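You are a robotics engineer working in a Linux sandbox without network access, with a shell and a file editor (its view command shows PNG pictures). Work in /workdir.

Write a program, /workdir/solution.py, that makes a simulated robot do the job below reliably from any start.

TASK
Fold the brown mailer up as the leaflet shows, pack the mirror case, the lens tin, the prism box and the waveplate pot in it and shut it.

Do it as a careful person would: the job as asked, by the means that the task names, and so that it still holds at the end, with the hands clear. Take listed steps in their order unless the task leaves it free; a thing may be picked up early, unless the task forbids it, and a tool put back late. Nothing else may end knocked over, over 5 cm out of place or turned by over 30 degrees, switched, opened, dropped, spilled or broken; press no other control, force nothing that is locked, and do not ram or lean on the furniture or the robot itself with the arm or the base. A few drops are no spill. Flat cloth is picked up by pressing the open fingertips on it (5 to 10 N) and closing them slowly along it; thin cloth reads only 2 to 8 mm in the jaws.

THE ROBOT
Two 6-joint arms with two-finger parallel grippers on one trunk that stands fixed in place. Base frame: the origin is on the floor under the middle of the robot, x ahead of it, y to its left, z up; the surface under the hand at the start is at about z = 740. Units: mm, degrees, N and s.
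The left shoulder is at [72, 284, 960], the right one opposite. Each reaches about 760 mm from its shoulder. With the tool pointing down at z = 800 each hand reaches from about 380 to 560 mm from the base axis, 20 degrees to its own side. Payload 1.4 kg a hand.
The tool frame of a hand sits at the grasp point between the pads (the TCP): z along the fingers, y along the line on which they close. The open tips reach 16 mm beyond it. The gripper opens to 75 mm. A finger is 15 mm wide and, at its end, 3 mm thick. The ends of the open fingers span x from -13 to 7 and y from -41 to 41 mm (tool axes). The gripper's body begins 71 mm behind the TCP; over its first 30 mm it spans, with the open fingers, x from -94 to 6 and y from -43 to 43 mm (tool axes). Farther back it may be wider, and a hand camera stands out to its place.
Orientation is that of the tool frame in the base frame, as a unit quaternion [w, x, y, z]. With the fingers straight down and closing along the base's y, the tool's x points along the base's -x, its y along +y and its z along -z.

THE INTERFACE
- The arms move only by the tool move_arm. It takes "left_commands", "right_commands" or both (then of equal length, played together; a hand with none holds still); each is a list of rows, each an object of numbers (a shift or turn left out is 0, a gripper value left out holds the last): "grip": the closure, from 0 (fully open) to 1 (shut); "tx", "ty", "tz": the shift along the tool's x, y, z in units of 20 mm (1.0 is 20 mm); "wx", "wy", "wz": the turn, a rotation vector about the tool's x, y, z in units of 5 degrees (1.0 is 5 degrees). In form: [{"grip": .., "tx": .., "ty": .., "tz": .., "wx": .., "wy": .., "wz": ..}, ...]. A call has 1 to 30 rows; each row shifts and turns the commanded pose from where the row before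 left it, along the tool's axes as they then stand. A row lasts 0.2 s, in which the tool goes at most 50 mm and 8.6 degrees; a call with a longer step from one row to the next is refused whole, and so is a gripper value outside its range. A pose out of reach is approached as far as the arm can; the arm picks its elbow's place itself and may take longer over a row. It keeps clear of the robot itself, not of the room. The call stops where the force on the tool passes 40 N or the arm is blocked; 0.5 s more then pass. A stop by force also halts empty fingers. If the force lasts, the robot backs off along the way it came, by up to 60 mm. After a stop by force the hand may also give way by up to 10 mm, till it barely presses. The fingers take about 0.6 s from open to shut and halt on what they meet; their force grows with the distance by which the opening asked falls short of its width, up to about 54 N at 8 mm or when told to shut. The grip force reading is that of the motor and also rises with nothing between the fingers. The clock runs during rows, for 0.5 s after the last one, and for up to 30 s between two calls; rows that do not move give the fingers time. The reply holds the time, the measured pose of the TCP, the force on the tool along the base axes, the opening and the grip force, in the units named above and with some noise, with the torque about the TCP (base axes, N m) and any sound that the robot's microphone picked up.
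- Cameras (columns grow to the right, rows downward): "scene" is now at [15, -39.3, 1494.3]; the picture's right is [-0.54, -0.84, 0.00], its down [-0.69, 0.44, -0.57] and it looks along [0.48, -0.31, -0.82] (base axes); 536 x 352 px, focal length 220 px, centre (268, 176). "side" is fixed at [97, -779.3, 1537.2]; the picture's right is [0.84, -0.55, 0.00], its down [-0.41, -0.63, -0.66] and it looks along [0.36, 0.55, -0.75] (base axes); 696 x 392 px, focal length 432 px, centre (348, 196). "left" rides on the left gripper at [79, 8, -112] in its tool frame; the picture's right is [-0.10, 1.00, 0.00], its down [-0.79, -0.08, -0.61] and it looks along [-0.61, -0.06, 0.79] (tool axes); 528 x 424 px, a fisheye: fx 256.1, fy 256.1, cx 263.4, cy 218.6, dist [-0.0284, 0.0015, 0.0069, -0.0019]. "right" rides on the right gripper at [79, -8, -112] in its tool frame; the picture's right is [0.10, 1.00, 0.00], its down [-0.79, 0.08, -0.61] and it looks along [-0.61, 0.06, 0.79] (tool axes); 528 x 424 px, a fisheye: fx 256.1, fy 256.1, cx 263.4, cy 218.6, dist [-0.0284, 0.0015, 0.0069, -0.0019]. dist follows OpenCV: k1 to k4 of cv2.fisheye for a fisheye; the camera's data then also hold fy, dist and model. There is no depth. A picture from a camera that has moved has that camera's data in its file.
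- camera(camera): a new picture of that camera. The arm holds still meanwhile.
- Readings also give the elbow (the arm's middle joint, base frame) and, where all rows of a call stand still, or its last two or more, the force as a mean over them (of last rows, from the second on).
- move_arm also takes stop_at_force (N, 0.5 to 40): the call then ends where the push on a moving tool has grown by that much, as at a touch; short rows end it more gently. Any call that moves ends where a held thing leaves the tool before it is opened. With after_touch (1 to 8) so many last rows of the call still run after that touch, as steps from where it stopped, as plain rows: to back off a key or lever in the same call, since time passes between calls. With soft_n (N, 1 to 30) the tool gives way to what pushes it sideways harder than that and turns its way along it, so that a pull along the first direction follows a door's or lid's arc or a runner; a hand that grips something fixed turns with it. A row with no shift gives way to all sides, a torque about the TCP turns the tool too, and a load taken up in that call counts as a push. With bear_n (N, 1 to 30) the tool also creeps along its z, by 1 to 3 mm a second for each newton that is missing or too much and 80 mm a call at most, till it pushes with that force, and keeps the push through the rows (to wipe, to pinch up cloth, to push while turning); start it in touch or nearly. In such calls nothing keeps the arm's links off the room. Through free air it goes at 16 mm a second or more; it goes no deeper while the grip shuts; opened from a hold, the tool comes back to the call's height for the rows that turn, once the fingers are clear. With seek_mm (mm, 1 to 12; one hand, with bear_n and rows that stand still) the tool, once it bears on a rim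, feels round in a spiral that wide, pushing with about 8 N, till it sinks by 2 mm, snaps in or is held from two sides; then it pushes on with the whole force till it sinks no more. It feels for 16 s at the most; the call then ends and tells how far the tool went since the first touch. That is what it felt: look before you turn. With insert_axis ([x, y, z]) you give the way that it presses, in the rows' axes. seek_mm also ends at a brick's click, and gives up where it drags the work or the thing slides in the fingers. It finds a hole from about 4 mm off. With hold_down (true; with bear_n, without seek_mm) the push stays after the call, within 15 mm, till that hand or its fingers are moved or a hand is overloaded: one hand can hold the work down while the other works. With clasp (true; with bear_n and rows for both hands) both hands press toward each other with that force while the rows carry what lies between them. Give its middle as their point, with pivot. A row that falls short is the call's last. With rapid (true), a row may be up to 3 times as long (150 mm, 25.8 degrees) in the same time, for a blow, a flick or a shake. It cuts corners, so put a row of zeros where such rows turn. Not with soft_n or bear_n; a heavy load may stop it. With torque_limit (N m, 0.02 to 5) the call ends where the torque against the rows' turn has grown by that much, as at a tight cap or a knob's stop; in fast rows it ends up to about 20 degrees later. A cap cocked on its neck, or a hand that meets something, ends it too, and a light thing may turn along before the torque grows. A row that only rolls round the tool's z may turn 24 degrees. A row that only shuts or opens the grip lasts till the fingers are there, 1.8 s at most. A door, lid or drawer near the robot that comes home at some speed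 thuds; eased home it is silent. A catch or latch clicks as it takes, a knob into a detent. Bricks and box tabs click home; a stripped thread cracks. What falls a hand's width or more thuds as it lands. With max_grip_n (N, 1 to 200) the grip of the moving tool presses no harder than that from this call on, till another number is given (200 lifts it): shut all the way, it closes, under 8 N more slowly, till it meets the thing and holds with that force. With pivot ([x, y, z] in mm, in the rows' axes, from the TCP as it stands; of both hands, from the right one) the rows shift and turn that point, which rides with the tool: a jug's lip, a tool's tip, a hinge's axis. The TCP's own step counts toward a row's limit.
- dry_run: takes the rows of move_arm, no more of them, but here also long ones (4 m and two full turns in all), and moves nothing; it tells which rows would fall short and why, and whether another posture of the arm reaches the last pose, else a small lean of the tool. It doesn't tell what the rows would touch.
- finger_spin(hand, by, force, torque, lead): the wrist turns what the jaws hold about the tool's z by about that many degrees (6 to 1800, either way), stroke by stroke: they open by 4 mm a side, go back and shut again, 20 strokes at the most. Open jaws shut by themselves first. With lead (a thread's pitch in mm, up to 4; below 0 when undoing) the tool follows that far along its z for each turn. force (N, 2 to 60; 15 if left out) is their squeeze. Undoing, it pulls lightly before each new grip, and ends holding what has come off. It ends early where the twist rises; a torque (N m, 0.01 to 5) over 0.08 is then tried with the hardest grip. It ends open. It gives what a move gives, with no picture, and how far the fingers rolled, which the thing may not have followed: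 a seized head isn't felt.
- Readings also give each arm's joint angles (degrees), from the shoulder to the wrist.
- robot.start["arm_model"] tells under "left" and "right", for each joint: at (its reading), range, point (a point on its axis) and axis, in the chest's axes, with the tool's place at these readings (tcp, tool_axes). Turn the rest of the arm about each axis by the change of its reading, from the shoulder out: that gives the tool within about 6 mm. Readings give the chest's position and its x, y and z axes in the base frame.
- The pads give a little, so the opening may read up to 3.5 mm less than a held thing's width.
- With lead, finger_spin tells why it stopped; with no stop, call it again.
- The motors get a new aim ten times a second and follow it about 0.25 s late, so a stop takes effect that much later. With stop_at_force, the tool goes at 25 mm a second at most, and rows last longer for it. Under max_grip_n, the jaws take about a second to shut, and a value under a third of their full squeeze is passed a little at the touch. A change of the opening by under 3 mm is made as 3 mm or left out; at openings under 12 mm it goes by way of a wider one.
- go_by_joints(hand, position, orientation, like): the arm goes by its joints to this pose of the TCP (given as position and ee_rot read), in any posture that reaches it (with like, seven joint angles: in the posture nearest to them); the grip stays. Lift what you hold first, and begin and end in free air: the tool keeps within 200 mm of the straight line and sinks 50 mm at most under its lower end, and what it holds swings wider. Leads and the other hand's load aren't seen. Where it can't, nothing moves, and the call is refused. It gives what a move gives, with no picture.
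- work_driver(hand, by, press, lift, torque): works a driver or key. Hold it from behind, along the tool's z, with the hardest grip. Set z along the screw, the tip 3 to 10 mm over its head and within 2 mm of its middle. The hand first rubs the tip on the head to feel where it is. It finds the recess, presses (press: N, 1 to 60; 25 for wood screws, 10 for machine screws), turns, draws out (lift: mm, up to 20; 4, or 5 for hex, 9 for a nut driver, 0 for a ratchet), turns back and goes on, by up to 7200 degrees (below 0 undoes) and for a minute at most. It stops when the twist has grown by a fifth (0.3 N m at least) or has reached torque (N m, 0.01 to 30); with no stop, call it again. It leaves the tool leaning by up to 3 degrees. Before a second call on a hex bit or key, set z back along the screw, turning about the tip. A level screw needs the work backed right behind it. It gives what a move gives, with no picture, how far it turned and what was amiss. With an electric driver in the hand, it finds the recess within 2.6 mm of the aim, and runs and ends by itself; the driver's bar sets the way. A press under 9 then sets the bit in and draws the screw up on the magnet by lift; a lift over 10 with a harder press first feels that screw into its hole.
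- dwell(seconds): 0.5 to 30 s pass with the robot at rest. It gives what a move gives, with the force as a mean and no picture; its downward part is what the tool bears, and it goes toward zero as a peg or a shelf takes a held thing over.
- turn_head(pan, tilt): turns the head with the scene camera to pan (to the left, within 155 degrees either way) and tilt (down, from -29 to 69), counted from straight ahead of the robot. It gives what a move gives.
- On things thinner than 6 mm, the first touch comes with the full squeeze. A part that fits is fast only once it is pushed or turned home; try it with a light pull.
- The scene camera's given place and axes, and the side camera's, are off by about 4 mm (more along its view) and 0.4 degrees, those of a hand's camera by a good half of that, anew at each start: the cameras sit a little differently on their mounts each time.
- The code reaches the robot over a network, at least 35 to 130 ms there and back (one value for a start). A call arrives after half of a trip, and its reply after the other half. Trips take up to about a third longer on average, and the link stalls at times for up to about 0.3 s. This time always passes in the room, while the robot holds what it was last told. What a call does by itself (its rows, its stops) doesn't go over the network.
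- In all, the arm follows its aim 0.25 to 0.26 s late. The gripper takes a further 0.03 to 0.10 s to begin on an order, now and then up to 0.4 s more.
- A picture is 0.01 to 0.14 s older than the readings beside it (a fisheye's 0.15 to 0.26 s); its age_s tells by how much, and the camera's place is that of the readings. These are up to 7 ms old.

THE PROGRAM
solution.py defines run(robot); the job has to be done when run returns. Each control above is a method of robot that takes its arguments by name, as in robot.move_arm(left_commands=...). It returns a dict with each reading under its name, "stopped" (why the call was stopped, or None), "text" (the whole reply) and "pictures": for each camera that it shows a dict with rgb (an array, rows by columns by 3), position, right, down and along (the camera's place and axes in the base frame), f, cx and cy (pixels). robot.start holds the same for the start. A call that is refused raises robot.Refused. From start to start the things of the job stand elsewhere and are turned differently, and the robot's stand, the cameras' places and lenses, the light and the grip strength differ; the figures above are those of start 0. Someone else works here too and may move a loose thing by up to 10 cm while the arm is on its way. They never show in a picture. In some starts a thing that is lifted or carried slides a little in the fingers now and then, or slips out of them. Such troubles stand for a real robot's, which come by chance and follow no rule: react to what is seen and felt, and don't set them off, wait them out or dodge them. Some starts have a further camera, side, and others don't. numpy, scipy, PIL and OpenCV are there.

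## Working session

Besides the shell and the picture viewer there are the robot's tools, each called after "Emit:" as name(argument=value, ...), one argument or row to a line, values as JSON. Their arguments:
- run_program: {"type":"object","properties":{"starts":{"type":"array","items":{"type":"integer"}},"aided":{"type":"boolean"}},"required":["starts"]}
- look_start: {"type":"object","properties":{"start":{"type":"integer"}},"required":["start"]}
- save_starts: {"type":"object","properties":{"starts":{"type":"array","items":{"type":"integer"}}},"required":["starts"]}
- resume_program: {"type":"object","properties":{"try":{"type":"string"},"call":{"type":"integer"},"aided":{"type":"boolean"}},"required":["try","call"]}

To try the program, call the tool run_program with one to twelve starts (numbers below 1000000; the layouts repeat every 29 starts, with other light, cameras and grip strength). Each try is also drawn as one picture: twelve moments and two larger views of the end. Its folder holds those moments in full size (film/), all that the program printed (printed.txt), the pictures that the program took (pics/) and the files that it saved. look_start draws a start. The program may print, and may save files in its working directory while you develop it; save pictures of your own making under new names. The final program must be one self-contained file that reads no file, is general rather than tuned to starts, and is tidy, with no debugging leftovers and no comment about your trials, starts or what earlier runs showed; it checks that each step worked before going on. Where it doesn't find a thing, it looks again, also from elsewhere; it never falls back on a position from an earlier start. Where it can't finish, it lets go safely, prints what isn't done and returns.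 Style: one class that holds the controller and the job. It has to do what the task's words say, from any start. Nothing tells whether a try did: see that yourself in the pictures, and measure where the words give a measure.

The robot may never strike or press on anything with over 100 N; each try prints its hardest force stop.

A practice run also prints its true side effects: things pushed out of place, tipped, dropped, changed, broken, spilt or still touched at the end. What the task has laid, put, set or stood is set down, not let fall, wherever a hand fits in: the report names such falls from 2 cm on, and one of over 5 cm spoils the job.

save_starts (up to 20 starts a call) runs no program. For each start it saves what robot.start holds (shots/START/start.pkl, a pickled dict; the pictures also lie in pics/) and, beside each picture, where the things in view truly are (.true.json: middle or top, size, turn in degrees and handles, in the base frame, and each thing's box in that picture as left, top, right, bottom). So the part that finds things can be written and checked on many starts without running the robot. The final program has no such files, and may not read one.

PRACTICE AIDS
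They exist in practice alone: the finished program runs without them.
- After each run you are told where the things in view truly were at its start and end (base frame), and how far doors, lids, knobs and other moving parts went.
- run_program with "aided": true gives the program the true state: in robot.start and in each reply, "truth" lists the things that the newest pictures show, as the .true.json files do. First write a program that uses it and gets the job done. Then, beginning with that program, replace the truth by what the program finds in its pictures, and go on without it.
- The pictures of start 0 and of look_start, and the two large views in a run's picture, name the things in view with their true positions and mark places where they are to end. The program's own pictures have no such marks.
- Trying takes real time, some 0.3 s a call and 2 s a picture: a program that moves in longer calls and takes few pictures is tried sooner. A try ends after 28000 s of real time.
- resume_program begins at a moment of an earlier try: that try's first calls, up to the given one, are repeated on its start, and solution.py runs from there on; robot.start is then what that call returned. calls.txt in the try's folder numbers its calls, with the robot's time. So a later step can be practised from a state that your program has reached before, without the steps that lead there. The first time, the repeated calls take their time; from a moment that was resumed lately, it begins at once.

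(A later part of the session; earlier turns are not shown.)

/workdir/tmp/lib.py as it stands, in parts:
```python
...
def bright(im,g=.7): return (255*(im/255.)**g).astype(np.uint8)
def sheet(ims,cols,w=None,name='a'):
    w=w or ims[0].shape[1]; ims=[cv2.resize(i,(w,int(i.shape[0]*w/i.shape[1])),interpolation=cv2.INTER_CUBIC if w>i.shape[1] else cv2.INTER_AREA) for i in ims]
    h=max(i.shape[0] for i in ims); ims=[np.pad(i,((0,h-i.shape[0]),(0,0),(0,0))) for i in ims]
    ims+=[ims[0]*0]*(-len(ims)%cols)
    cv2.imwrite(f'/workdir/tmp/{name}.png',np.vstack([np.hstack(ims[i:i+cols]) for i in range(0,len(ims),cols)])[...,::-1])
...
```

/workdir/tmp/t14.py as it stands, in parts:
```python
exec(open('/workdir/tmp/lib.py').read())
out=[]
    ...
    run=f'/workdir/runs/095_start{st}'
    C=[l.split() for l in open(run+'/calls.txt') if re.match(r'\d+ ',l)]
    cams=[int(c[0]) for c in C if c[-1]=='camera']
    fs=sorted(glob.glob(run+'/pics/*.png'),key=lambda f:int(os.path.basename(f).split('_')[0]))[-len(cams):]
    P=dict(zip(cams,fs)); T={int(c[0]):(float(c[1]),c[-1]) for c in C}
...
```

Emit:
run_program(
  starts=[340,341,342,343,344,345,346,347,348,349],
)

```text
start 340: the program ran to its end; ended at 1039 s after 496 calls; force stops 0; side effects: none; picture: runs/096_start340/film.png
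truly, at the start (base frame, mm): brown mailer middle [408.0, -152.0, 741.0], turned -72.0 degrees; mirror case middle [411.0, 222.0, 749.0], turned 22.0 degrees; brown mailer inside top [412.0, -151.0, 743.0], turned -72.0 degrees; lens tin middle [597.0, 184.0, 749.0], turned 139.0 degrees; prism box middle [395.0, -542.0, 749.0], turned -140.0 degrees; waveplate pot middle [651.0, -539.0, 749.0], turned 104.0 degrees; brown mailer right front ear middle [357.0, -310.0, 741.0], turned to -0.0 degrees (shut 90.0, open 0.0); brown mailer left inner wall middle [345.0, 48.0, 741.0], turned to 0.0 degrees (shut 90.0, open 0.0); brown mailer left wall top middle [356.0, 15.0, 741.0], turned to 0.0 degrees (shut 90.0, open 0.0); brown mailer left front ear middle [275.0, -52.0, 741.0], turned to -0.0 degrees (shut 90.0, open 0.0); brown mailer left outer wall middle [366.0, -18.0, 741.0], turned to 0.0 degrees (shut 90.0, open 0.0); brown mailer front wall middle [315.0, -181.0, 741.0], turned to 0.0 degrees (shut 90.0, open 0.0); brown mailer right outer wall middle [450.0, -285.0, 741.0], turned to 0.0 degrees (shut 90.0, open 0.0); brown mailer right wall top middle [461.0, -319.0, 741.0], turned to 0.0 degrees (shut 90.0, open 0.0); brown mailer right inner wall middle [471.0, -351.0, 741.0], turned to 0.0 degrees (shut 90.0, open 0.0); brown mailer left back ear middle [460.0, 6.0, 741.0], turned to 0.0 degrees (shut 90.0, open 0.0)
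truly, at the end (base frame, mm): brown mailer middle [382.0, -2.0, 741.0], turned -90.0 degrees; mirror case middle [419.0, -35.0, 752.0], turned 0.0 degrees; brown mailer inside top [386.0, -2.0, 743.0], turned -90.0 degrees; lens tin middle [421.0, 26.0, 752.0], turned 150.0 degrees; prism box middle [363.0, 31.0, 752.0], turned 179.0 degrees; waveplate pot middle [357.0, -34.0, 752.0], turned 124.0 degrees; brown mailer right wall top middle [382.0, -107.0, 804.0], turned to 93.8 degrees (shut 90.0, open 0.0); brown mailer left wall top middle [382.0, 103.0, 804.0], turned to 94.7 degrees (shut 90.0, open 0.0); brown mailer right front ear middle [345.0, -107.0, 772.0], turned to 89.6 degrees (shut 90.0, open 0.0); brown mailer left front ear middle [345.0, 103.0, 772.0], turned to 89.6 degrees (shut 90.0, open 0.0); brown mailer right outer wall middle [382.0, -111.0, 773.0], turned to 89.6 degrees (shut 90.0, open 0.0); brown mailer left outer wall middle [382.0, 106.0, 773.0], turned to 89.6 degrees (shut 90.0, open 0.0); brown mailer right inner wall middle [382.0, -104.0, 773.0], turned to 85.5 degrees (shut 90.0, open 0.0)
truly, parts that move: brown mailer right front ear turns from 90 (shut) to 0 (open) degrees: -0 at the start, -23.7 to 148.3 on the way, 89.6 at the end; brown mailer left inner wall turns from 90 (shut) to 0 (open) degrees: 0 at the start, -1.5 to 103.3 on the way, 84.7 at the end; brown mailer left wall top turns from 90 (shut) to 0 (open) degrees: 0 at the start, -1.6 to 98.2 on the way, 94.7 at the end; brown mailer left front ear turns from 90 (shut) to 0 (open) degrees: -0 at the start, -23.7 to 152.4 on the way, 89.6 at the end; brown mailer left outer wall turns from 90 (shut) to 0 (open) degrees: 0 at the start, -0.1 to 90.3 on the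 way, 89.6 at the end; brown mailer front wall turns from 90 (shut) to 0 (open) degrees: 0 at the start, -0.1 to 145 on the way, 89.2 at the end; brown mailer right outer wall turns from 90 (shut) to 0 (open) degrees: 0 at the start, 0 to 90.2 on the way, 89.6 at the end; brown mailer right wall top turns from 90 (shut) to 0 (open) degrees: 0 at the start, 0 to 99.1 on the way, 93.8 at the end
The mailer is folded, packed and shut.

start 341: the program ran to its end; ended at 1043 s after 510 calls; force stops 0; side effects: none; picture: runs/096_start341/film.png
truly, at the start (base frame, mm): brown mailer middle [316.0, -25.0, 741.0], turned -111.0 degrees; mirror case middle [516.0, 312.0, 749.0], turned -170.0 degrees; brown mailer inside top [320.0, -27.0, 743.0], turned -111.0 degrees; lens tin middle [295.0, 350.0, 749.0], turned -177.0 degrees; prism box middle [328.0, -357.0, 749.0], turned -18.0 degrees; waveplate pot middle [496.0, -341.0, 749.0], turned 6.0 degrees; brown mailer right back ear middle [359.0, -186.0, 741.0], turned to 0.0 degrees (shut 90.0, open 0.0); brown mailer left front ear middle [274.0, 135.0, 741.0], turned to -0.0 degrees (shut 90.0, open 0.0); brown mailer left outer wall middle [366.0, 106.0, 741.0], turned to 0.0 degrees (shut 90.0, open 0.0); brown mailer left wall top middle [379.0, 138.0, 741.0], turned to 0.0 degrees (shut 90.0, open 0.0); brown mailer right outer wall middle [266.0, -156.0, 741.0], turned to 0.0 degrees (shut 90.0, open 0.0); brown mailer left inner wall middle [391.0, 170.0, 741.0], turned to 0.0 degrees (shut 90.0, open 0.0); brown mailer right lid wing middle [456.0, -208.0, 741.0], turned to 0.0 degrees (shut 90.0, open 0.0); brown mailer right wall top middle [254.0, -189.0, 741.0], turned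 to 0.0 degrees (shut 90.0, open 0.0); brown mailer back wall middle [408.0, -60.0, 741.0], turned to -0.0 degrees (shut 90.0, open 0.0); brown mailer front wall middle [225.0, 10.0, 741.0], turned to 0.0 degrees (shut 90.0, open 0.0)
truly, at the end (base frame, mm): brown mailer middle [383.0, 2.0, 741.0], turned -89.0 degrees; mirror case middle [419.0, -29.0, 752.0], turned -178.0 degrees; brown mailer inside top [387.0, 2.0, 743.0], turned -89.0 degrees; lens tin middle [421.0, 32.0, 752.0], turned 111.0 degrees; prism box middle [361.0, 35.0, 752.0], turned 2.0 degrees; brown mailer left wall top middle [382.0, 107.0, 804.0], turned to 91.7 degrees (shut 90.0, open 0.0); brown mailer left front ear middle [345.0, 107.0, 772.0], turned to 89.6 degrees (shut 90.0, open 0.0); brown mailer right wall top middle [385.0, -103.0, 805.0], turned to 81.4 degrees (shut 90.0, open 0.0); brown mailer right front ear middle [348.0, -104.0, 772.0], turned to 89.6 degrees (shut 90.0, open 0.0); brown mailer left outer wall middle [382.0, 111.0, 773.0], turned to 89.6 degrees (shut 90.0, open 0.0); brown mailer left inner wall middle [382.0, 103.0, 773.0], turned to 87.6 degrees (shut 90.0, open 0.0); brown mailer right outer wall middle [385.0, -106.0, 773.0], turned to 89.6 degrees (shut 90.0, open 0.0); brown mailer left lid wing middle [382.0, 97.0, 779.0], turned to 94.8 degrees (shut 90.0, open 0.0)
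truly, parts that move: brown mailer right back ear turns from 90 (shut) to 0 (open) degrees: 0 at the start, -19.3 to 144.8 on the way, 89.6 at the end; brown mailer left front ear turns from 90 (shut) to 0 (open) degrees: -0 at the start, -24.1 to 151.2 on the way, 89.6 at the end; brown mailer left outer wall turns from 90 (shut) to 0 (open) degrees: 0 at the start, 0 to 90.4 on the way, 89.6 at the end; brown mailer left wall top turns from 90 (shut) to 0 (open) degrees: 0 at the start, 0 to 99 on the way, 91.7 at the end; brown mailer right outer wall turns from 90 (shut) to 0 (open) degrees: 0 at the start, 0 to 90 on the way, 89.6 at the end; brown mailer left inner wall turns from 90 (shut) to 0 (open) degrees: 0 at the start, 0 to 108.6 on the way, 87.6 at the end; brown mailer right lid wing turns from 90 (shut) to 0 (open) degrees: 0 at the start, 0 to 172 on the way, 94.1 at the end; brown mailer right wall top turns from 90 (shut) to 0 (open) degrees: 0 at the start, -1.1 to 98.1 on the way, 81.4 at the end
The mailer is folded, packed and shut.

start 342: the program ran to its end; ended at 1012 s after 479 calls; force stops 0; side effects: none; picture: runs/096_start342/film.png
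truly, at the start (base frame, mm): brown mailer middle [448.0, 58.0, 741.0], turned 31.0 degrees; mirror case middle [552.0, 350.0, 749.0], turned 63.0 degrees; brown mailer inside top [446.0, 62.0, 743.0], turned 31.0 degrees; lens tin middle [345.0, 480.0, 749.0], turned -150.0 degrees; prism box middle [295.0, -247.0, 749.0], turned -58.0 degrees; waveplate pot middle [410.0, -393.0, 749.0], turned -176.0 degrees; brown mailer lid middle [349.0, 226.0, 741.0], turned to 0.0 degrees (shut 90.0, open 0.0); brown mailer tuck flap middle [302.0, 306.0, 741.0], turned to -0.0 degrees (shut 90.0, open 0.0); brown mailer back wall middle [398.0, 143.0, 741.0], turned to -0.0 degrees (shut 90.0, open 0.0); brown mailer left lid wing middle [245.0, 166.0, 741.0], turned to 0.0 degrees (shut 90.0, open 0.0); brown mailer right lid wing middle [452.0, 288.0, 741.0], turned to 0.0 degrees (shut 90.0, open 0.0); brown mailer left back ear middle [283.0, 73.0, 741.0], turned to 0.0 degrees (shut 90.0, open 0.0); brown mailer left inner wall middle [268.0, -48.0, 741.0], turned to 0.0 degrees (shut 90.0, open 0.0); brown mailer left wall top middle [298.0, -31.0, 741.0], turned to 0.0 degrees (shut 90.0, open 0.0); brown mailer right back ear middle [515.0, 210.0, 741.0], turned to 0.0 degrees (shut 90.0, open 0.0); brown mailer left outer wall middle [328.0, -13.0, 741.0], turned to 0.0 degrees (shut 90.0, open 0.0)
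truly, at the end (base frame, mm): brown mailer middle [384.0, 1.0, 741.0], turned -88.0 degrees; mirror case middle [422.0, -27.0, 752.0], turned 92.0 degrees; brown mailer inside top [388.0, 1.0, 743.0], turned -88.0 degrees; lens tin middle [423.0, 33.0, 752.0], turned 177.0 degrees; prism box middle [363.0, 31.0, 752.0], turned 4.0 degrees; waveplate pot middle [364.0, -29.0, 752.0], turned -159.0 degrees; brown mailer left wall top middle [381.0, 106.0, 805.0], turned to 81.0 degrees (shut 90.0, open 0.0); brown mailer left front ear middle [344.0, 105.0, 772.0], turned to 89.6 degrees (shut 90.0, open 0.0); brown mailer right wall top middle [387.0, -104.0, 804.0], turned to 93.7 degrees (shut 90.0, open 0.0); brown mailer right front ear middle [350.0, -105.0, 772.0], turned to 89.6 degrees (shut 90.0, open 0.0); brown mailer left outer wall middle [381.0, 109.0, 773.0], turned to 89.6 degrees (shut 90.0, open 0.0); brown mailer left inner wall middle [381.0, 102.0, 775.0], turned to 98.2 degrees (shut 90.0, open 0.0); brown mailer right outer wall middle [387.0, -108.0, 773.0], turned to 89.6 degrees (shut 90.0, open 0.0)
truly, parts that move: brown mailer lid turns from 90 (shut) to 0 (open) degrees: 0 at the start, -36.5 to 90.8 on the way, 90.8 at the end; brown mailer tuck flap turns from 90 (shut) to 0 (open) degrees: -0 at the start, -0.7 to 115.2 on the way, 88.8 at the end; brown mailer back wall turns from 90 (shut) to 0 (open) degrees: -0 at the start, -0.1 to 144.3 on the way, 91.2 at the end; brown mailer left lid wing turns from 90 (shut) to 0 (open) degrees: 0 at the start, -0.4 to 172 on the way, 94.2 at the end; brown mailer right lid wing turns from 90 (shut) to 0 (open) degrees: 0 at the start, -1.2 to 162.2 on the way, 89 at the end; brown mailer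 left back ear turns from 90 (shut) to 0 (open) degrees: 0 at the start, -18.9 to 143.7 on the way, 89.6 at the end; brown mailer left inner wall turns from 90 (shut) to 0 (open) degrees: 0 at the start, 0 to 111.1 on the way, 98.2 at the end; brown mailer left wall top turns from 90 (shut) to 0 (open) degrees: 0 at the start, 0 to 98.2 on the way, 81 at the end
The mailer is folded, packed and shut.

start 343: the program ran to its end; ended at 1026 s after 510 calls; force stops 0; side effects: none; picture: runs/096_start343/film.png
truly, at the start (base frame, mm): brown mailer middle [378.0, -29.0, 741.0], turned -79.0 degrees; mirror case middle [577.0, 299.0, 749.0], turned -42.0 degrees; brown mailer inside top [382.0, -28.0, 743.0], turned -79.0 degrees; lens tin middle [486.0, 336.0, 749.0], turned 67.0 degrees; prism box middle [292.0, -280.0, 749.0], turned 128.0 degrees; waveplate pot middle [483.0, -475.0, 749.0], turned -160.0 degrees; brown mailer left wall top middle [345.0, 143.0, 741.0], turned to 0.0 degrees (shut 90.0, open 0.0); brown mailer left outer wall middle [351.0, 108.0, 741.0], turned to 0.0 degrees (shut 90.0, open 0.0); brown mailer right front ear middle [308.0, -180.0, 741.0], turned to -0.0 degrees (shut 90.0, open 0.0); brown mailer right outer wall middle [404.0, -167.0, 741.0], turned to 0.0 degrees (shut 90.0, open 0.0); brown mailer left inner wall middle [338.0, 176.0, 741.0], turned to 0.0 degrees (shut 90.0, open 0.0); brown mailer right wall top middle [411.0, -201.0, 741.0], turned to 0.0 degrees (shut 90.0, open 0.0); brown mailer left front ear middle [257.0, 85.0, 741.0], turned to -0.0 degrees (shut 90.0, open 0.0); brown mailer right inner wall middle [417.0, -235.0, 741.0], turned to 0.0 degrees (shut 90.0, open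 0.0); brown mailer left back ear middle [447.0, 122.0, 741.0], turned to 0.0 degrees (shut 90.0, open 0.0); brown mailer right back ear middle [498.0, -143.0, 741.0], turned to 0.0 degrees (shut 90.0, open 0.0)
truly, at the end (base frame, mm): brown mailer middle [382.0, 0.0, 741.0], turned -91.0 degrees; mirror case middle [413.0, -32.0, 752.0], turned -1.0 degrees; brown mailer inside top [386.0, 0.0, 743.0], turned -91.0 degrees; lens tin middle [420.0, 30.0, 752.0], turned 61.0 degrees; prism box middle [364.0, 33.0, 752.0], turned 178.0 degrees; brown mailer right wall top middle [381.0, -105.0, 804.0], turned to 94.9 degrees (shut 90.0, open 0.0); brown mailer left wall top middle [383.0, 105.0, 804.0], turned to 91.5 degrees (shut 90.0, open 0.0); brown mailer left front ear middle [346.0, 105.0, 772.0], turned to 89.6 degrees (shut 90.0, open 0.0); brown mailer right outer wall middle [381.0, -109.0, 773.0], turned to 89.6 degrees (shut 90.0, open 0.0); brown mailer left outer wall middle [383.0, 108.0, 773.0], turned to 89.6 degrees (shut 90.0, open 0.0)
truly, parts that move: brown mailer left wall top turns from 90 (shut) to 0 (open) degrees: 0 at the start, -1.2 to 98.2 on the way, 91.5 at the end; brown mailer left outer wall turns from 90 (shut) to 0 (open) degrees: 0 at the start, 0 to 90 on the way, 89.6 at the end; brown mailer right front ear turns from 90 (shut) to 0 (open) degrees: -0 at the start, -22.2 to 151.2 on the way, 89.6 at the end; brown mailer right outer wall turns from 90 (shut) to 0 (open) degrees: 0 at the start, 0 to 90.2 on the way, 89.6 at the end; brown mailer left inner wall turns from 90 (shut) to 0 (open) degrees: 0 at the start, -1.2 to 110.4 on the way, 87.9 at the end; brown mailer right wall top turns from 90 (shut) to 0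 (open) degrees: 0 at the start, 0 to 99 on the way, 94.9 at the end; brown mailer left front ear turns from 90 (shut) to 0 (open) degrees: -0 at the start, -22.2 to 152.6 on the way, 89.6 at the end; brown mailer right inner wall turns from 90 (shut) to 0 (open) degrees: 0 at the start, 0 to 108.3 on the way, 85.4 at the end
The mailer is folded, packed and shut.

start 344: the program ran to its end; ended at 1055 s after 513 calls; force stops 0; side effects: none; picture: runs/096_start344/film.png
truly, at the start (base frame, mm): brown mailer middle [340.0, 11.0, 741.0], turned -69.0 degrees; mirror case middle [288.0, 370.0, 749.0], turned 77.0 degrees; brown mailer inside top [344.0, 12.0, 743.0], turned -69.0 degrees; lens tin middle [450.0, 324.0, 749.0], turned 115.0 degrees; prism box middle [605.0, -293.0, 749.0], turned 49.0 degrees; waveplate pot middle [495.0, -263.0, 749.0], turned -96.0 degrees; brown mailer left wall top middle [278.0, 174.0, 741.0], turned to 0.0 degrees (shut 90.0, open 0.0); brown mailer left inner wall middle [266.0, 206.0, 741.0], turned to 0.0 degrees (shut 90.0, open 0.0); brown mailer left outer wall middle [290.0, 141.0, 741.0], turned to 0.0 degrees (shut 90.0, open 0.0); brown mailer left back ear middle [382.0, 171.0, 741.0], turned to 0.0 degrees (shut 90.0, open 0.0); brown mailer left front ear middle [202.0, 102.0, 741.0], turned to -0.0 degrees (shut 90.0, open 0.0); brown mailer left lid wing middle [480.0, 193.0, 741.0], turned to 0.0 degrees (shut 90.0, open 0.0); brown mailer back wall middle [432.0, 46.0, 741.0], turned to -0.0 degrees (shut 90.0, open 0.0); brown mailer front wall middle [249.0, -24.0, 741.0], turned to 0.0 degrees (shut 90.0, open 0.0); brown mailer lid middle [522.0, 80.0, 741.0], turned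 to -0.0 degrees (shut 90.0, open 0.0); brown mailer right inner wall middle [415.0, -185.0, 741.0], turned to 0.0 degrees (shut 90.0, open 0.0)
truly, at the end (base frame, mm): brown mailer middle [377.0, -3.0, 741.0], turned -91.0 degrees; mirror case middle [411.0, -35.0, 752.0], turned -1.0 degrees; brown mailer inside top [381.0, -3.0, 743.0], turned -91.0 degrees; lens tin middle [416.0, 26.0, 752.0], turned 111.0 degrees; prism box middle [356.0, 31.0, 752.0], turned 0.0 degrees; waveplate pot middle [352.0, -31.0, 752.0], turned -102.0 degrees; brown mailer right wall top middle [375.0, -108.0, 804.0], turned to 94.5 degrees (shut 90.0, open 0.0); brown mailer right front ear middle [338.0, -107.0, 772.0], turned to 89.6 degrees (shut 90.0, open 0.0); brown mailer left wall top middle [379.0, 103.0, 804.0], turned to 93.6 degrees (shut 90.0, open 0.0); brown mailer left front ear middle [342.0, 103.0, 772.0], turned to 89.6 degrees (shut 90.0, open 0.0); brown mailer right outer wall middle [375.0, -111.0, 773.0], turned to 89.6 degrees (shut 90.0, open 0.0); brown mailer right inner wall middle [375.0, -104.0, 773.0], turned to 84.9 degrees (shut 90.0, open 0.0); brown mailer left outer wall middle [379.0, 106.0, 773.0], turned to 89.6 degrees (shut 90.0, open 0.0); brown mailer right lid wing middle [375.0, -98.0, 779.0], turned to 94.8 degrees (shut 90.0, open 0.0)
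truly, parts that move: brown mailer left wall top turns from 90 (shut) to 0 (open) degrees: 0 at the start, -1.2 to 98.2 on the way, 93.6 at the end; brown mailer left inner wall turns from 90 (shut) to 0 (open) degrees: 0 at the start, -1.2 to 110.4 on the way, 85.7 at the end; brown mailer left outer wall turns from 90 (shut) to 0 (open) degrees: 0 at the start, 0 to 90.4 on the way, 89.6 at the end; brown mailer left back ear turns from 90 (shut) to 0 (open) degrees: 0 at the start, -23.2 to 147 on the way, 89.6 at the end; brown mailer left front ear turns from 90 (shut) to 0 (open) degrees: -0 at the start, -22 to 153.1 on the way, 89.6 at the end; brown mailer left lid wing turns from 90 (shut) to 0 (open) degrees: 0 at the start, -0.2 to 172 on the way, 95 at the end; brown mailer back wall turns from 90 (shut) to 0 (open) degrees: -0 at the start, -0.1 to 145.9 on the way, 91.2 at the end; brown mailer front wall turns from 90 (shut) to 0 (open) degrees: 0 at the start, 0 to 144.3 on the way, 89.2 at the end
The mailer is folded, packed and shut.

start 345: the program ran to its end; ended at 1011 s after 488 calls; force stops 0; side effects: none; picture: runs/096_start345/film.png
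truly, at the start (base frame, mm): brown mailer middle [506.0, 82.0, 741.0], turned 118.0 degrees; mirror case middle [376.0, 374.0, 749.0], turned -70.0 degrees; brown mailer inside top [503.0, 80.0, 743.0], turned 118.0 degrees; lens tin middle [481.0, 453.0, 749.0], turned -53.0 degrees; prism box middle [437.0, -319.0, 749.0], turned 86.0 degrees; waveplate pot middle [306.0, -301.0, 749.0], turned 42.0 degrees; brown mailer right back ear middle [358.0, 155.0, 741.0], turned to 0.0 degrees (shut 90.0, open 0.0); brown mailer left lid wing middle [390.0, -117.0, 741.0], turned to 0.0 degrees (shut 90.0, open 0.0); brown mailer tuck flap middle [253.0, -54.0, 741.0], turned to -0.0 degrees (shut 90.0, open 0.0); brown mailer right wall top middle [424.0, 236.0, 741.0], turned to 0.0 degrees (shut 90.0, open 0.0); brown mailer right inner wall middle [408.0, 266.0, 741.0], turned to 0.0 degrees (shut 90.0, open 0.0); brown mailer lid middle [335.0, -10.0, 741.0], turned to 0.0 degrees (shut 90.0, open 0.0); brown mailer right outer wall middle [440.0, 205.0, 741.0], turned to 0.0 degrees (shut 90.0, open 0.0); brown mailer right lid wing middle [277.0, 96.0, 741.0], turned to 0.0 degrees (shut 90.0, open 0.0); brown mailer left back ear middle [485.0, -83.0, 741.0], turned to 0.0 degrees (shut 90.0, open 0.0); brown mailer back wall middle [420.0, 36.0, 741.0], turned to -0.0 degrees (shut 90.0, open 0.0)
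truly, at the end (base frame, mm): brown mailer middle [387.0, 2.0, 741.0], turned -89.0 degrees; mirror case middle [425.0, -30.0, 752.0], turned -89.0 degrees; brown mailer inside top [391.0, 2.0, 743.0], turned -89.0 degrees; prism box middle [367.0, 33.0, 752.0], turned 0.0 degrees; waveplate pot middle [367.0, -29.0, 752.0], turned 12.0 degrees; brown mailer left wall top middle [386.0, 107.0, 804.0], turned to 92.9 degrees (shut 90.0, open 0.0); brown mailer left front ear middle [349.0, 106.0, 772.0], turned to 89.6 degrees (shut 90.0, open 0.0); brown mailer right wall top middle [388.0, -104.0, 805.0], turned to 81.5 degrees (shut 90.0, open 0.0); brown mailer right front ear middle [351.0, -104.0, 772.0], turned to 89.6 degrees (shut 90.0, open 0.0); brown mailer left outer wall middle [385.0, 110.0, 773.0], turned to 89.6 degrees (shut 90.0, open 0.0); brown mailer right outer wall middle [388.0, -107.0, 773.0], turned to 89.6 degrees (shut 90.0, open 0.0); brown mailer left inner wall middle [386.0, 103.0, 773.0], turned to 86.4 degrees (shut 90.0, open 0.0)
truly, parts that move: brown mailer right back ear turns from 90 (shut) to 0 (open) degrees: 0 at the start, -24 to 145.7 on the way, 89.6 at the end; brown mailer left lid wing turns from 90 (shut) to 0 (open) degrees: 0 at the start, 0 to 172 on the way, 94.5 at the end; brown mailer tuck flap turns from 90 (shut) to 0 (open) degrees: -0 at the start, -0.8 to 121 on the way, 88.7 at the end; brown mailer right wall top turns from 90 (shut) to 0 (open) degrees: 0 at the start, 0 to 98.2 on the way, 81.5 at the end; brown mailer right inner wall turns from 90 (shut) to 0 (open) degrees: 0 at the start, 0 to 105.2 on the way, 97.8 at the end; brown mailer lid turns from 90 (shut) to 0 (open) degrees: 0 at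 the start, -38.9 to 90.9 on the way, 90.9 at the end; brown mailer right outer wall turns from 90 (shut) to 0 (open) degrees: 0 at the start, 0 to 89.8 on the way, 89.6 at the end; brown mailer right lid wing turns from 90 (shut) to 0 (open) degrees: 0 at the start, -0.5 to 172 on the way, 94.5 at the end
The mailer is folded, packed and shut.

start 346: the program ran to its end; ended at 1000 s after 475 calls; force stops 0; side effects: none; picture: runs/096_start346/film.png
truly, at the start (base frame, mm): brown mailer middle [431.0, -84.0, 741.0], turned -39.0 degrees; mirror case middle [404.0, 252.0, 749.0], turned 142.0 degrees; brown mailer inside top [434.0, -81.0, 743.0], turned -39.0 degrees; lens tin middle [423.0, 336.0, 749.0], turned -94.0 degrees; prism box middle [482.0, -510.0, 749.0], turned 10.0 degrees; waveplate pot middle [481.0, -423.0, 749.0], turned -95.0 degrees; brown mailer front wall middle [369.0, -160.0, 741.0], turned to 0.0 degrees (shut 90.0, open 0.0); brown mailer left inner wall middle [270.0, 49.0, 741.0], turned to 0.0 degrees (shut 90.0, open 0.0); brown mailer left wall top middle [296.0, 27.0, 741.0], turned to 0.0 degrees (shut 90.0, open 0.0); brown mailer right front ear middle [474.0, -244.0, 741.0], turned to -0.0 degrees (shut 90.0, open 0.0); brown mailer left front ear middle [266.0, -73.0, 741.0], turned to -0.0 degrees (shut 90.0, open 0.0); brown mailer left outer wall middle [323.0, 5.0, 741.0], turned to 0.0 degrees (shut 90.0, open 0.0); brown mailer left back ear middle [389.0, 76.0, 741.0], turned to 0.0 degrees (shut 90.0, open 0.0); brown mailer right outer wall middle [539.0, -173.0, 741.0], turned to 0.0 degrees (shut 90.0, open 0.0); brown mailer right wall top middle [566.0, -195.0, 741.0], turned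 to 0.0 degrees (shut 90.0, open 0.0); brown mailer left lid wing middle [463.0, 144.0, 741.0], turned to 0.0 degrees (shut 90.0, open 0.0)
truly, at the end (base frame, mm): brown mailer middle [385.0, -1.0, 741.0], turned -90.0 degrees; mirror case middle [421.0, -32.0, 752.0], turned 178.0 degrees; brown mailer inside top [389.0, -2.0, 743.0], turned -90.0 degrees; lens tin middle [423.0, 28.0, 752.0], turned -101.0 degrees; prism box middle [363.0, 32.0, 752.0], turned 0.0 degrees; waveplate pot middle [360.0, -33.0, 752.0], turned -79.0 degrees; brown mailer left wall top middle [385.0, 104.0, 804.0], turned to 93.7 degrees (shut 90.0, open 0.0); brown mailer right wall top middle [384.0, -107.0, 805.0], turned to 88.8 degrees (shut 90.0, open 0.0); brown mailer left front ear middle [348.0, 104.0, 772.0], turned to 89.6 degrees (shut 90.0, open 0.0); brown mailer right front ear middle [347.0, -106.0, 772.0], turned to 89.6 degrees (shut 90.0, open 0.0); brown mailer left outer wall middle [385.0, 107.0, 773.0], turned to 89.6 degrees (shut 90.0, open 0.0); brown mailer right outer wall middle [384.0, -110.0, 773.0], turned to 89.6 degrees (shut 90.0, open 0.0)
truly, parts that move: brown mailer front wall turns from 90 (shut) to 0 (open) degrees: 0 at the start, -0.1 to 144 on the way, 89.2 at the end; brown mailer left inner wall turns from 90 (shut) to 0 (open) degrees: 0 at the start, -1.5 to 111.2 on the way, 85.6 at the end; brown mailer left wall top turns from 90 (shut) to 0 (open) degrees: 0 at the start, -1.6 to 98.2 on the way, 93.7 at the end; brown mailer right front ear turns from 90 (shut) to 0 (open) degrees: -0 at the start, -21.2 to 152.6 on the way, 89.6 at the end; brown mailer left front ear turns from 90 (shut) to 0 (open) degrees: -0 at the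 start, -21.2 to 152.8 on the way, 89.6 at the end; brown mailer left outer wall turns from 90 (shut) to 0 (open) degrees: 0 at the start, 0 to 90 on the way, 89.6 at the end; brown mailer left back ear turns from 90 (shut) to 0 (open) degrees: 0 at the start, -23.1 to 146.4 on the way, 89.6 at the end; brown mailer right outer wall turns from 90 (shut) to 0 (open) degrees: 0 at the start, 0 to 90.4 on the way, 89.6 at the end
The mailer is folded, packed and shut.

start 347: the program ran to its end; ended at 632 s after 295 calls; force stops 0; side effects: none; picture: runs/096_start347/film.png
truly, at the start (base frame, mm): brown mailer middle [432.0, 90.0, 741.0], turned 177.0 degrees; mirror case middle [341.0, 301.0, 749.0], turned -98.0 degrees; brown mailer inside top [432.0, 86.0, 743.0], turned 177.0 degrees; lens tin middle [565.0, 286.0, 749.0], turned -96.0 degrees; prism box middle [264.0, -184.0, 749.0], turned 167.0 degrees; waveplate pot middle [387.0, -358.0, 749.0], turned -106.0 degrees; brown mailer right lid wing middle [302.0, -99.0, 741.0], turned to 0.0 degrees (shut 90.0, open 0.0); brown mailer lid middle [422.0, -104.0, 741.0], turned to 0.0 degrees (shut 90.0, open 0.0); brown mailer right outer wall middle [292.0, 98.0, 741.0], turned to -0.0 degrees (shut 90.0, open 0.0); brown mailer right front ear middle [303.0, 194.0, 741.0], turned to -0.0 degrees (shut 90.0, open 0.0); brown mailer right back ear middle [293.0, 1.0, 741.0], turned to 0.0 degrees (shut 90.0, open 0.0); brown mailer right wall top middle [258.0, 100.0, 741.0], turned to -0.0 degrees (shut 90.0, open 0.0); brown mailer right inner wall middle [223.0, 101.0, 741.0], turned to -0.0 degrees (shut 90.0, open 0.0); brown mailer tuck flap middle [417.0, -197.0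, 741.0], turned to -0.0 degrees (shut 90.0, open 0.0); brown mailer back wall middle [427.0, -8.0, 741.0], turned to -0.0 degrees (shut 90.0, open 0.0); brown mailer front wall middle [437.0, 188.0, 741.0], turned to 0.0 degrees (shut 90.0, open 0.0)
truly, at the end (base frame, mm): brown mailer middle [403.0, 2.0, 741.0], turned -89.0 degrees; mirror case middle [393.0, 403.0, 749.0], turned -72.0 degrees; brown mailer inside top [407.0, 2.0, 743.0], turned -89.0 degrees; lens tin middle [565.0, 286.0, 749.0], turned -96.0 degrees; prism box middle [369.0, -451.0, 749.0], turned 154.0 degrees; waveplate pot middle [458.0, -432.0, 749.0], turned -113.0 degrees; brown mailer left inner wall middle [400.0, 188.0, 806.0], turned to 1.3 degrees (shut 90.0, open 0.0); brown mailer right inner wall middle [406.0, -186.0, 803.0], turned to 1.2 degrees (shut 90.0, open 0.0); brown mailer left wall top middle [400.0, 162.0, 783.0], turned to 1.3 degrees (shut 90.0, open 0.0); brown mailer right wall top middle [406.0, -159.0, 781.0], turned to 1.2 degrees (shut 90.0, open 0.0); brown mailer left outer wall middle [401.0, 135.0, 761.0], turned to 38.7 degrees (shut 90.0, open 0.0); brown mailer left lid wing middle [479.0, 124.0, 870.0], turned to 1.5 degrees (shut 90.0, open 0.0); brown mailer left front ear middle [363.0, 107.0, 774.0], turned to 89.3 degrees (shut 90.0, open 0.0); brown mailer right outer wall middle [405.0, -132.0, 761.0], turned to 36.8 degrees (shut 90.0, open 0.0); brown mailer right front ear middle [366.0, -104.0, 774.0], turned to 89.3 degrees (shut 90.0, open 0.0); brown mailer right lid wing middle [484.0, -117.0, 870.0], turned to 0.1 degrees (shut 90.0, open 0.0)
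truly, parts that move: brown mailer right lid wing turns from 90 (shut) to 0 (open) degrees: 0 at the start, 0 to 0.1 on the way, 0.1 at the end; brown mailer lid turns from 90 (shut) to 0 (open) degrees: 0 at the start, -4.3 to 1.4 on the way, 1.3 at the end; brown mailer right outer wall turns from 90 (shut) to 0 (open) degrees: -0 at the start, -0 to 83.5 on the way, 36.8 at the end; brown mailer right front ear turns from 90 (shut) to 0 (open) degrees: -0 at the start, -20.1 to 150.2 on the way, 89.3 at the end; brown mailer right back ear turns from 90 (shut) to 0 (open) degrees: 0 at the start, -14.1 to 143.8 on the way, 85.4 at the end; brown mailer right wall top turns from 90 (shut) to 0 (open) degrees: -0 at the start, -0 to 6.8 on the way, 1.2 at the end; brown mailer right inner wall turns from 90 (shut) to 0 (open) degrees: -0 at the start, -0 to 6 on the way, 1.2 at the end; brown mailer tuck flap turns from 90 (shut) to 0 (open) degrees: -0 at the start, -0.6 to 0.6 on the way, -0.4 at the end
Stopped: I could not square the back wall. Not done: square the back wall; roll the left side in; roll the right side in; fold the left wing; fold the right wing; fold the tuck flap; pack the mirror case; pack the lens tin; pack the prism box; pack the waveplate pot; shut the lid

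start 348: the program ran to its end; ended at 1063 s after 505 calls; force stops 0; side effects: none; picture: runs/096_start348/film.png
truly, at the start (base frame, mm): brown mailer middle [538.0, -261.0, 741.0], turned 85.0 degrees; mirror case middle [512.0, 135.0, 749.0], turned -21.0 degrees; brown mailer inside top [534.0, -261.0, 743.0], turned 85.0 degrees; lens tin middle [360.0, 123.0, 749.0], turned -129.0 degrees; prism box middle [263.0, -500.0, 749.0], turned 87.0 degrees; waveplate pot middle [402.0, -554.0, 749.0], turned -146.0 degrees; brown mailer left lid wing middle [331.0, -363.0, 741.0], turned to 0.0 degrees (shut 90.0, open 0.0); brown mailer left back ear middle [429.0, -386.0, 741.0], turned to 0.0 degrees (shut 90.0, open 0.0); brown mailer right lid wing middle [354.0, -122.0, 741.0], turned to 0.0 degrees (shut 90.0, open 0.0); brown mailer lid middle [344.0, -243.0, 741.0], turned to 0.0 degrees (shut 90.0, open 0.0); brown mailer tuck flap middle [252.0, -234.0, 741.0], turned to -0.0 degrees (shut 90.0, open 0.0); brown mailer back wall middle [440.0, -252.0, 741.0], turned to -0.0 degrees (shut 90.0, open 0.0); brown mailer left outer wall middle [524.0, -401.0, 741.0], turned to 0.0 degrees (shut 90.0, open 0.0); brown mailer left wall top middle [521.0, -435.0, 741.0], turned to 0.0 degrees (shut 90.0, open 0.0); brown mailer right back ear middle [454.0, -118.0, 741.0], turned to 0.0 degrees (shut 90.0, open 0.0); brown mailer left inner wall middle [518.0, -469.0, 741.0], turned to 0.0 degrees (shut 90.0, open 0.0)
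truly, at the end (base frame, mm): brown mailer middle [382.0, -1.0, 742.0], turned -91.0 degrees; brown mailer inside top [386.0, -1.0, 743.0], turned -91.0 degrees; lens tin middle [422.0, 26.0, 752.0], turned -101.0 degrees; prism box middle [364.0, 32.0, 752.0], turned 180.0 degrees; waveplate pot middle [359.0, -32.0, 752.0], turned -109.0 degrees; brown mailer right wall top middle [381.0, -106.0, 804.0], turned to 94.9 degrees (shut 90.0, open 0.0); brown mailer left wall top middle [383.0, 104.0, 804.0], turned to 93.7 degrees (shut 90.0, open 0.0); brown mailer right front ear middle [344.0, -106.0, 772.0], turned to 89.6 degrees (shut 90.0, open 0.0); brown mailer left front ear middle [346.0, 104.0, 772.0], turned to 89.6 degrees (shut 90.0, open 0.0); brown mailer right outer wall middle [381.0, -110.0, 773.0], turned to 89.6 degrees (shut 90.0, open 0.0); brown mailer left outer wall middle [383.0, 107.0, 773.0], turned to 89.6 degrees (shut 90.0, open 0.0); brown mailer right inner wall middle [381.0, -103.0, 773.0], turned to 85.4 degrees (shut 90.0, open 0.0)
truly, parts that move: brown mailer left lid wing turns from 90 (shut) to 0 (open) degrees: 0 at the start, -0.5 to 172 on the way, 94.8 at the end; brown mailer left back ear turns from 90 (shut) to 0 (open) degrees: 0 at the start, -23.9 to 148.3 on the way, 89.6 at the end; brown mailer right lid wing turns from 90 (shut) to 0 (open) degrees: 0 at the start, -0.3 to 172 on the way, 94.9 at the end; brown mailer lid turns from 90 (shut) to 0 (open) degrees: 0 at the start, -41 to 90.9 on the way, 90.9 at the end; brown mailer tuck flap turns from 90 (shut) to 0 (open) degrees: -0 at the start, -0.8 to 123 on the way, 88.7 at the end; brown mailer back wall turns from 90 (shut) to 0 (open) degrees: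 -0 at the start, -0 to 146.2 on the way, 91.2 at the end; brown mailer left outer wall turns from 90 (shut) to 0 (open) degrees: 0 at the start, 0 to 90 on the way, 89.6 at the end; brown mailer left wall top turns from 90 (shut) to 0 (open) degrees: 0 at the start, -1.2 to 98.2 on the way, 93.7 at the end
The mailer is folded, packed and shut.

start 349: the program ran to its end; ended at 1076 s after 542 calls; force stops 0; side effects: none; picture: runs/096_start349/film.png
truly, at the start (base frame, mm): brown mailer middle [347.0, 71.0, 741.0], turned -144.0 degrees; mirror case middle [359.0, 414.0, 749.0], turned -21.0 degrees; brown mailer inside top [349.0, 68.0, 743.0], turned -144.0 degrees; lens tin middle [439.0, 345.0, 749.0], turned -77.0 degrees; prism box middle [283.0, -267.0, 749.0], turned 44.0 degrees; waveplate pot middle [377.0, -278.0, 749.0], turned -108.0 degrees; brown mailer right back ear middle [294.0, -86.0, 741.0], turned to 0.0 degrees (shut 90.0, open 0.0); brown mailer right outer wall middle [233.0, -11.0, 741.0], turned to 0.0 degrees (shut 90.0, open 0.0); brown mailer right wall top middle [205.0, -31.0, 741.0], turned to 0.0 degrees (shut 90.0, open 0.0); brown mailer left front ear middle [400.0, 228.0, 741.0], turned to -0.0 degrees (shut 90.0, open 0.0); brown mailer front wall middle [290.0, 150.0, 741.0], turned to 0.0 degrees (shut 90.0, open 0.0); brown mailer right inner wall middle [177.0, -51.0, 741.0], turned to 0.0 degrees (shut 90.0, open 0.0); brown mailer right lid wing middle [363.0, -159.0, 741.0], turned to 0.0 degrees (shut 90.0, open 0.0); brown mailer back wall middle [404.0, -9.0, 741.0], turned to -0.0 degrees (shut 90.0, open 0.0); brown mailer right front ear middle [181.0, 71.0, 741.0], turned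 to -0.0 degrees (shut 90.0, open 0.0); brown mailer left outer wall middle [460.0, 153.0, 741.0], turned to 0.0 degrees (shut 90.0, open 0.0)
truly, at the end (base frame, mm): brown mailer middle [382.0, 0.0, 741.0], turned -90.0 degrees; mirror case middle [418.0, -31.0, 752.0], turned -1.0 degrees; brown mailer inside top [386.0, 0.0, 743.0], turned -90.0 degrees; lens tin middle [421.0, 30.0, 752.0], turned -79.0 degrees; prism box middle [364.0, 30.0, 752.0], turned 2.0 degrees; waveplate pot middle [361.0, -33.0, 752.0], turned -112.0 degrees; brown mailer left wall top middle [382.0, 105.0, 805.0], turned to 82.8 degrees (shut 90.0, open 0.0); brown mailer left front ear middle [345.0, 104.0, 772.0], turned to 89.6 degrees (shut 90.0, open 0.0); brown mailer right wall top middle [383.0, -106.0, 804.0], turned to 94.4 degrees (shut 90.0, open 0.0); brown mailer right front ear middle [346.0, -106.0, 772.0], turned to 89.6 degrees (shut 90.0, open 0.0); brown mailer left outer wall middle [382.0, 108.0, 773.0], turned to 89.6 degrees (shut 90.0, open 0.0); brown mailer left inner wall middle [382.0, 101.0, 774.0], turned to 96.5 degrees (shut 90.0, open 0.0); brown mailer right outer wall middle [383.0, -109.0, 773.0], turned to 89.6 degrees (shut 90.0, open 0.0)
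truly, parts that move: brown mailer right back ear turns from 90 (shut) to 0 (open) degrees: 0 at the start, -20.3 to 146.3 on the way, 89.6 at the end; brown mailer right outer wall turns from 90 (shut) to 0 (open) degrees: 0 at the start, 0 to 90 on the way, 89.6 at the end; brown mailer right wall top turns from 90 (shut) to 0 (open) degrees: 0 at the start, -1.1 to 98.2 on the way, 94.4 at the end; brown mailer left front ear turns from 90 (shut) to 0 (open) degrees: -0 at the start, -13.6 to 153.5 on the way, 89.6 at the end; brown mailer front wall turns from 90 (shut) to 0 (open) degrees: 0 at the start, 0 to 141.4 on the way, 89.2 at the end; brown mailer right inner wall turns from 90 (shut) to 0 (open) degrees: 0 at the start, -1.1 to 109.9 on the way, 84.9 at the end; brown mailer right lid wing turns from 90 (shut) to 0 (open) degrees: 0 at the start, 0 to 172 on the way, 94.5 at the end; brown mailer back wall turns from 90 (shut) to 0 (open) degrees: -0 at the start, -0 to 144.8 on the way, 91.2 at the end
Trying to pack the lens tin: the lens tin is not in the fingers
The mailer is folded, packed and shut.
```

```bash
cd /workdir; cat > tmp/t15.py <<'E'
exec(open('/workdir/tmp/lib.py').read())
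run='/workdir/runs/096_start347'
C=[l.split() for l in open(run+'/calls.txt') if re.match(r'\d+ ',l)]
cams=[int(c[0]) for c in C if c[-1]=='camera']
fs=sorted(glob.glob(run+'/pics/*.png'),key=lambda f:int(os.path.basename(f).split('_')[0]))[-len(cams):]
print([(c,os.path.basename(f)) for c,f in zip(cams,fs)][-26:])
out=[]
for c,f in list(zip(cams,fs))[-20:]:
    if 'scene' in f:
        im=bright(cv2.imread(f)[...,::-1])[90:230,170:370]; im=cv2.resize(im,None,fx=2,fy=2,interpolation=cv2.INTER_CUBIC).copy(); cv2.putText(im,f'{c}',(8,30),0,.9,(255,255,0),2); out.append(im)
sheet(out[-12:],4,400)
E
python3 tmp/t15.py; cat tmp/lib.py; cat dev/devx.py | head -90
```

```text
[(126, '150_right.png'), (128, '152_right.png'), (131, '156_scene.png'), (132, '157_scene.png'), (133, '158_scene.png'), (137, '162_scene.png'), (161, '189_scene.png'), (166, '194_scene.png'), (175, '205_scene.png'), (179, '209_scene.png'), (189, '220_scene.png'), (190, '221_scene.png'), (199, '231_scene.png'), (204, '236_scene.png'), (214, '247_scene.png'), (219, '252_scene.png'), (224, '257_scene.png'), (234, '268_scene.png'), (241, '275_scene.png'), (246, '280_scene.png'), (251, '285_scene.png'), (258, '292_scene.png'), (264, '298_scene.png'), (270, '304_scene.png'), (276, '310_scene.png'), (282, '316_scene.png')]
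import glob,pickle,sys,os
exec(''.join(open(f).read() for f in sorted(glob.glob('/workdir/src/[a-y]_*.py')))+open('/workdir/dev/devx.py').read())
def blank(st=24):
    class R: start=pickle.load(open(f'/workdir/shots/{st}/start.pkl','rb'))
    return Dev(R)
def last(k=-1): return sorted(glob.glob('/workdir/runs/*'))[k]
def load(run=None): return pickle.load(open((run or last())+'/log.pkl','rb'))
def bright(im,g=.7): return (255*(im/255.)**g).astype(np.uint8)
def sheet(ims,cols,w=None,name='a'):
    w=w or ims[0].shape[1]; ims=[cv2.resize(i,(w,int(i.shape[0]*w/i.shape[1])),interpolation=cv2.INTER_CUBIC if w>i.shape[1] else cv2.INTER_AREA) for i in ims]
    h=max(i.shape[0] for i in ims); ims=[np.pad(i,((0,h-i.shape[0]),(0,0),(0,0))) for i in ims]
    ims+=[ims[0]*0]*(-len(ims)%cols)
    cv2.imwrite(f'/workdir/tmp/{name}.png',np.vstack([np.hstack(ims[i:i+cols]) for i in range(0,len(ims),cols)])[...,::-1])
def trace(L,a=0,b=9999):
    for e in L:
        if a<=e['call']<=b and 'brown mailer' in e['T']:
            m=e['T']['brown mailer']; print(e['call'],e['name'],m['centre'],m['yaw'],m['tilt'],[np.round(e['now'][h+'_position']).tolist() for h in HANDS],' '.join('%s=%.0f'%(v,e['T']['brown mailer '+k]['now']) for k,v in SHORT.items() if 'brown mailer '+k in e['T'] and v in ('FW','BW','LID','TK','LW','RW')))

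import pickle, os
np.set_printoptions(precision=1, suppress=True, linewidth=200)
SHORT={'front wall':'FW','back wall':'BW','lid':'LID','tuck flap':'TK','left front ear':'LFE','right front ear':'RFE','left back ear':'LBE','right back ear':'RBE','left outer wall':'LO','left wall top':'LT','left inner wall':'LI','right outer wall':'RO','right wall top':'RT','right inner wall':'RI','left lid wing':'LW','right lid wing':'RW'}
def tidy(o): return re.sub(r'\[ +','[',re.sub(r' +',' ',o.replace('. ',' ').replace('.]',']').replace('-0 ','0 ').replace('-0]','0]')))
class Dev(MailerPacker):
    side=1; gauge=np.eye(4)
    def __init__(s, robot, state=None):
        s.log=[]; s.calls=0; s.T={}; s.shown={}; s.lines=[]
        if state:
            s.pan=0; s.clicked=dict.fromkeys(HANDS,0); s.fallen=set(); s.tidied=set(); s.holder=None; s.grip=-68; s.first='right'; s.__dict__.update(pickle.load(open(f'/workdir/{state}.pkl','rb'))); s.robot=robot; s.now=robot.start if 'left_position' in robot.start else s.now
        else: super().__init__(robot)
        for a in s.arms.values(): a.errors=np.r_[a.errors,0,0,0][:19]
        s.lines=[]; s.take(robot.start)
    def say(s,o): s.lines.append(tidy(o))
    def remark(s,c,o):
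        if c: s.say('  ! '+o)
    def take(s,r):
        s.T.update({t['name']:t for t in r.get('truth',[])})
    def call(s,name,**kw):
        r=super().call(name,**kw); s.calls+=1; s.take(r)
        for l in r['text'].split('\n'):
            if not l.startswith(('left_','right_','chest','head','clock','taken')) and 'allow a turn' not in l and 'stops so far' not in l and 'hardest press' not in l and l.strip(): s.say(f'   >> {s.calls} {l[:200]}')
        s.log.append(dict(name=name,call=s.calls,reply=r,now={k:v for k,v in s.now.items() if k not in('pictures','truth')},errors={h:a.errors.copy() for h,a in s.arms.items()},mailer=s.mailer.copy(),T=dict(s.T),angles=dict(s.angles),eye=s.eye_error.copy(),things=dict(s.things),clutter=s.clutter))
        return r
    def keep(s,name):
        s.say(f'== state {name} {s.steps()[name][0]} call {s.calls}')
        pickle.dump({k:v for k,v in s.__dict__.items() if k not in ('robot','log')},open(f'{name}.pkl','wb'))
    def go(s,after=None,until=None):
        for k in range(0 if after is None else int(after)+1,len(s.steps()) if until is None else int(until)+1):
            st=s.steps()[k]
            for n in range(TRIES):
                if s.attempt(*st): break
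                s.say(f'RETRY {st[0]} #{s.calls}')
            else: raise RuntimeError('could not '+st[0])
            s.keep(k)
    def save(s): pickle.dump(s.log,open('log.pkl','wb')); open('notes.txt','w').write('\n'.join(s.lines)+'\n')
    def pic(s,c='scene'):
        try: return s.look(c) if c in HANDS else s.call('camera',camera=c)
        except RuntimeError: return None
    def true_lie(s):
        m=s.T['brown mailer']; return [m['centre'][0],m['centre'][1],m['yaw']]
    def sync(s): s.mailer=flat(*s.true_lie())
    def ang(s): return {v:s.T['brown mailer '+k]['now'] for k,v in SHORT.items() if 'brown mailer '+k in s.T}
    def note(s,tag,*hands,frame=None,thing=None):
        o=f'{tag} #{s.calls}'; frame=s.work() if frame is None else frame
        if 'brown mailer' in s.T:
            m=s.T['brown mailer']; D=inverse(s.mailer)@s.gauge@flat(*s.true_lie()); o+=f' d={D[0,3]:.0f},{D[1,3]:.0f},{yaw_of(D):.0f}'+(f' tilt {m["tilt"]}' if m.get('tilt') else '')
            for k,v in s.ang().items():
                if abs(v-s.shown.get(k,0))>1.5: o+=f' {k}={v:.0f}'; s.shown[k]=v
        if thing and thing[0] in s.T: t=s.T[thing[0]]; o+=f' true-est {apply(s.gauge,t["centre"])[:2]-thing[1][:2]} z{t["centre"][2]:.0f} yaw {t["yaw"]:.0f} tilt {t["tilt"]}'
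        for h in hands:
            want=apply(inverse(frame)@s.true_chain(h,s.arms[h].joints)[0],(0,0,TIP)); tip=apply(inverse(frame)@s.tool(h),(0,0,TIP))
            o+=f' | {h[0]} {tip.round(0)} e{(tip-want).round(0)} F{(np.array(s.now[h+"_contact_force"])@frame[:3,:3]).round(0)} w{s.now[h+"_width"]:.1f}'
        s.say(o)
    def report(s,fits,fit,spreads):
        s.log and s.log[-1].setdefault('fits',[]).append((s.mailer.copy(),dict(s.angles),s.eye_error.copy(),spreads,(fit.state[0],dict(fit.state[1]))))
        A=s.ang(); old=s.mailer; s.mailer=fit.state[0]
        s.note(f'  fit {fit.agrees:.2f}'+(' w'+'/'.join(str(int(f.wrong)) for f in fits) if len(fits)>1 else '')+''.join(f" {v}~{fit.state[1].get(k,0):.0f}"+(f"({A[v]:.0f})" if v in A else '') for k,v in ((k.replace('lid wing','wing'),v) for k,v in SHORT.items()) if k in spreads)); s.mailer=old
    def calibrate(s,views):
        super().calibrate(views)
        if 'brown mailer' in s.T: s.gauge=s.mailer@inverse(flat(*s.true_lie()))
        s.say(f'cal {[a.errors[:6].round(1) for a in s.arms.values()]} eye {s.eye_error} gauge {np.r_[s.mailer[:2,3]-s.true_lie()[:2],yaw_of(s.gauge)] if "brown mailer" in s.T else ""}')
def run(robot):
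    global D
    D=None
    try: job(robot); print('DONE',D.calls)
    except Exception as e:
        import traceback; o=f'ABORT #{D.calls} {e!r} '+' '.join(f'{f.name}:{f.lineno}' for f in traceback.extract_tb(e.__traceback__)[2:]); print(o); D.say(o); D.pic('scene'); D.pic('side'); D.note('end')
    finally:
        if D is not None: D.save()
def dev(robot,state=None):
    global D
    D=Dev(robot,state); return D
```

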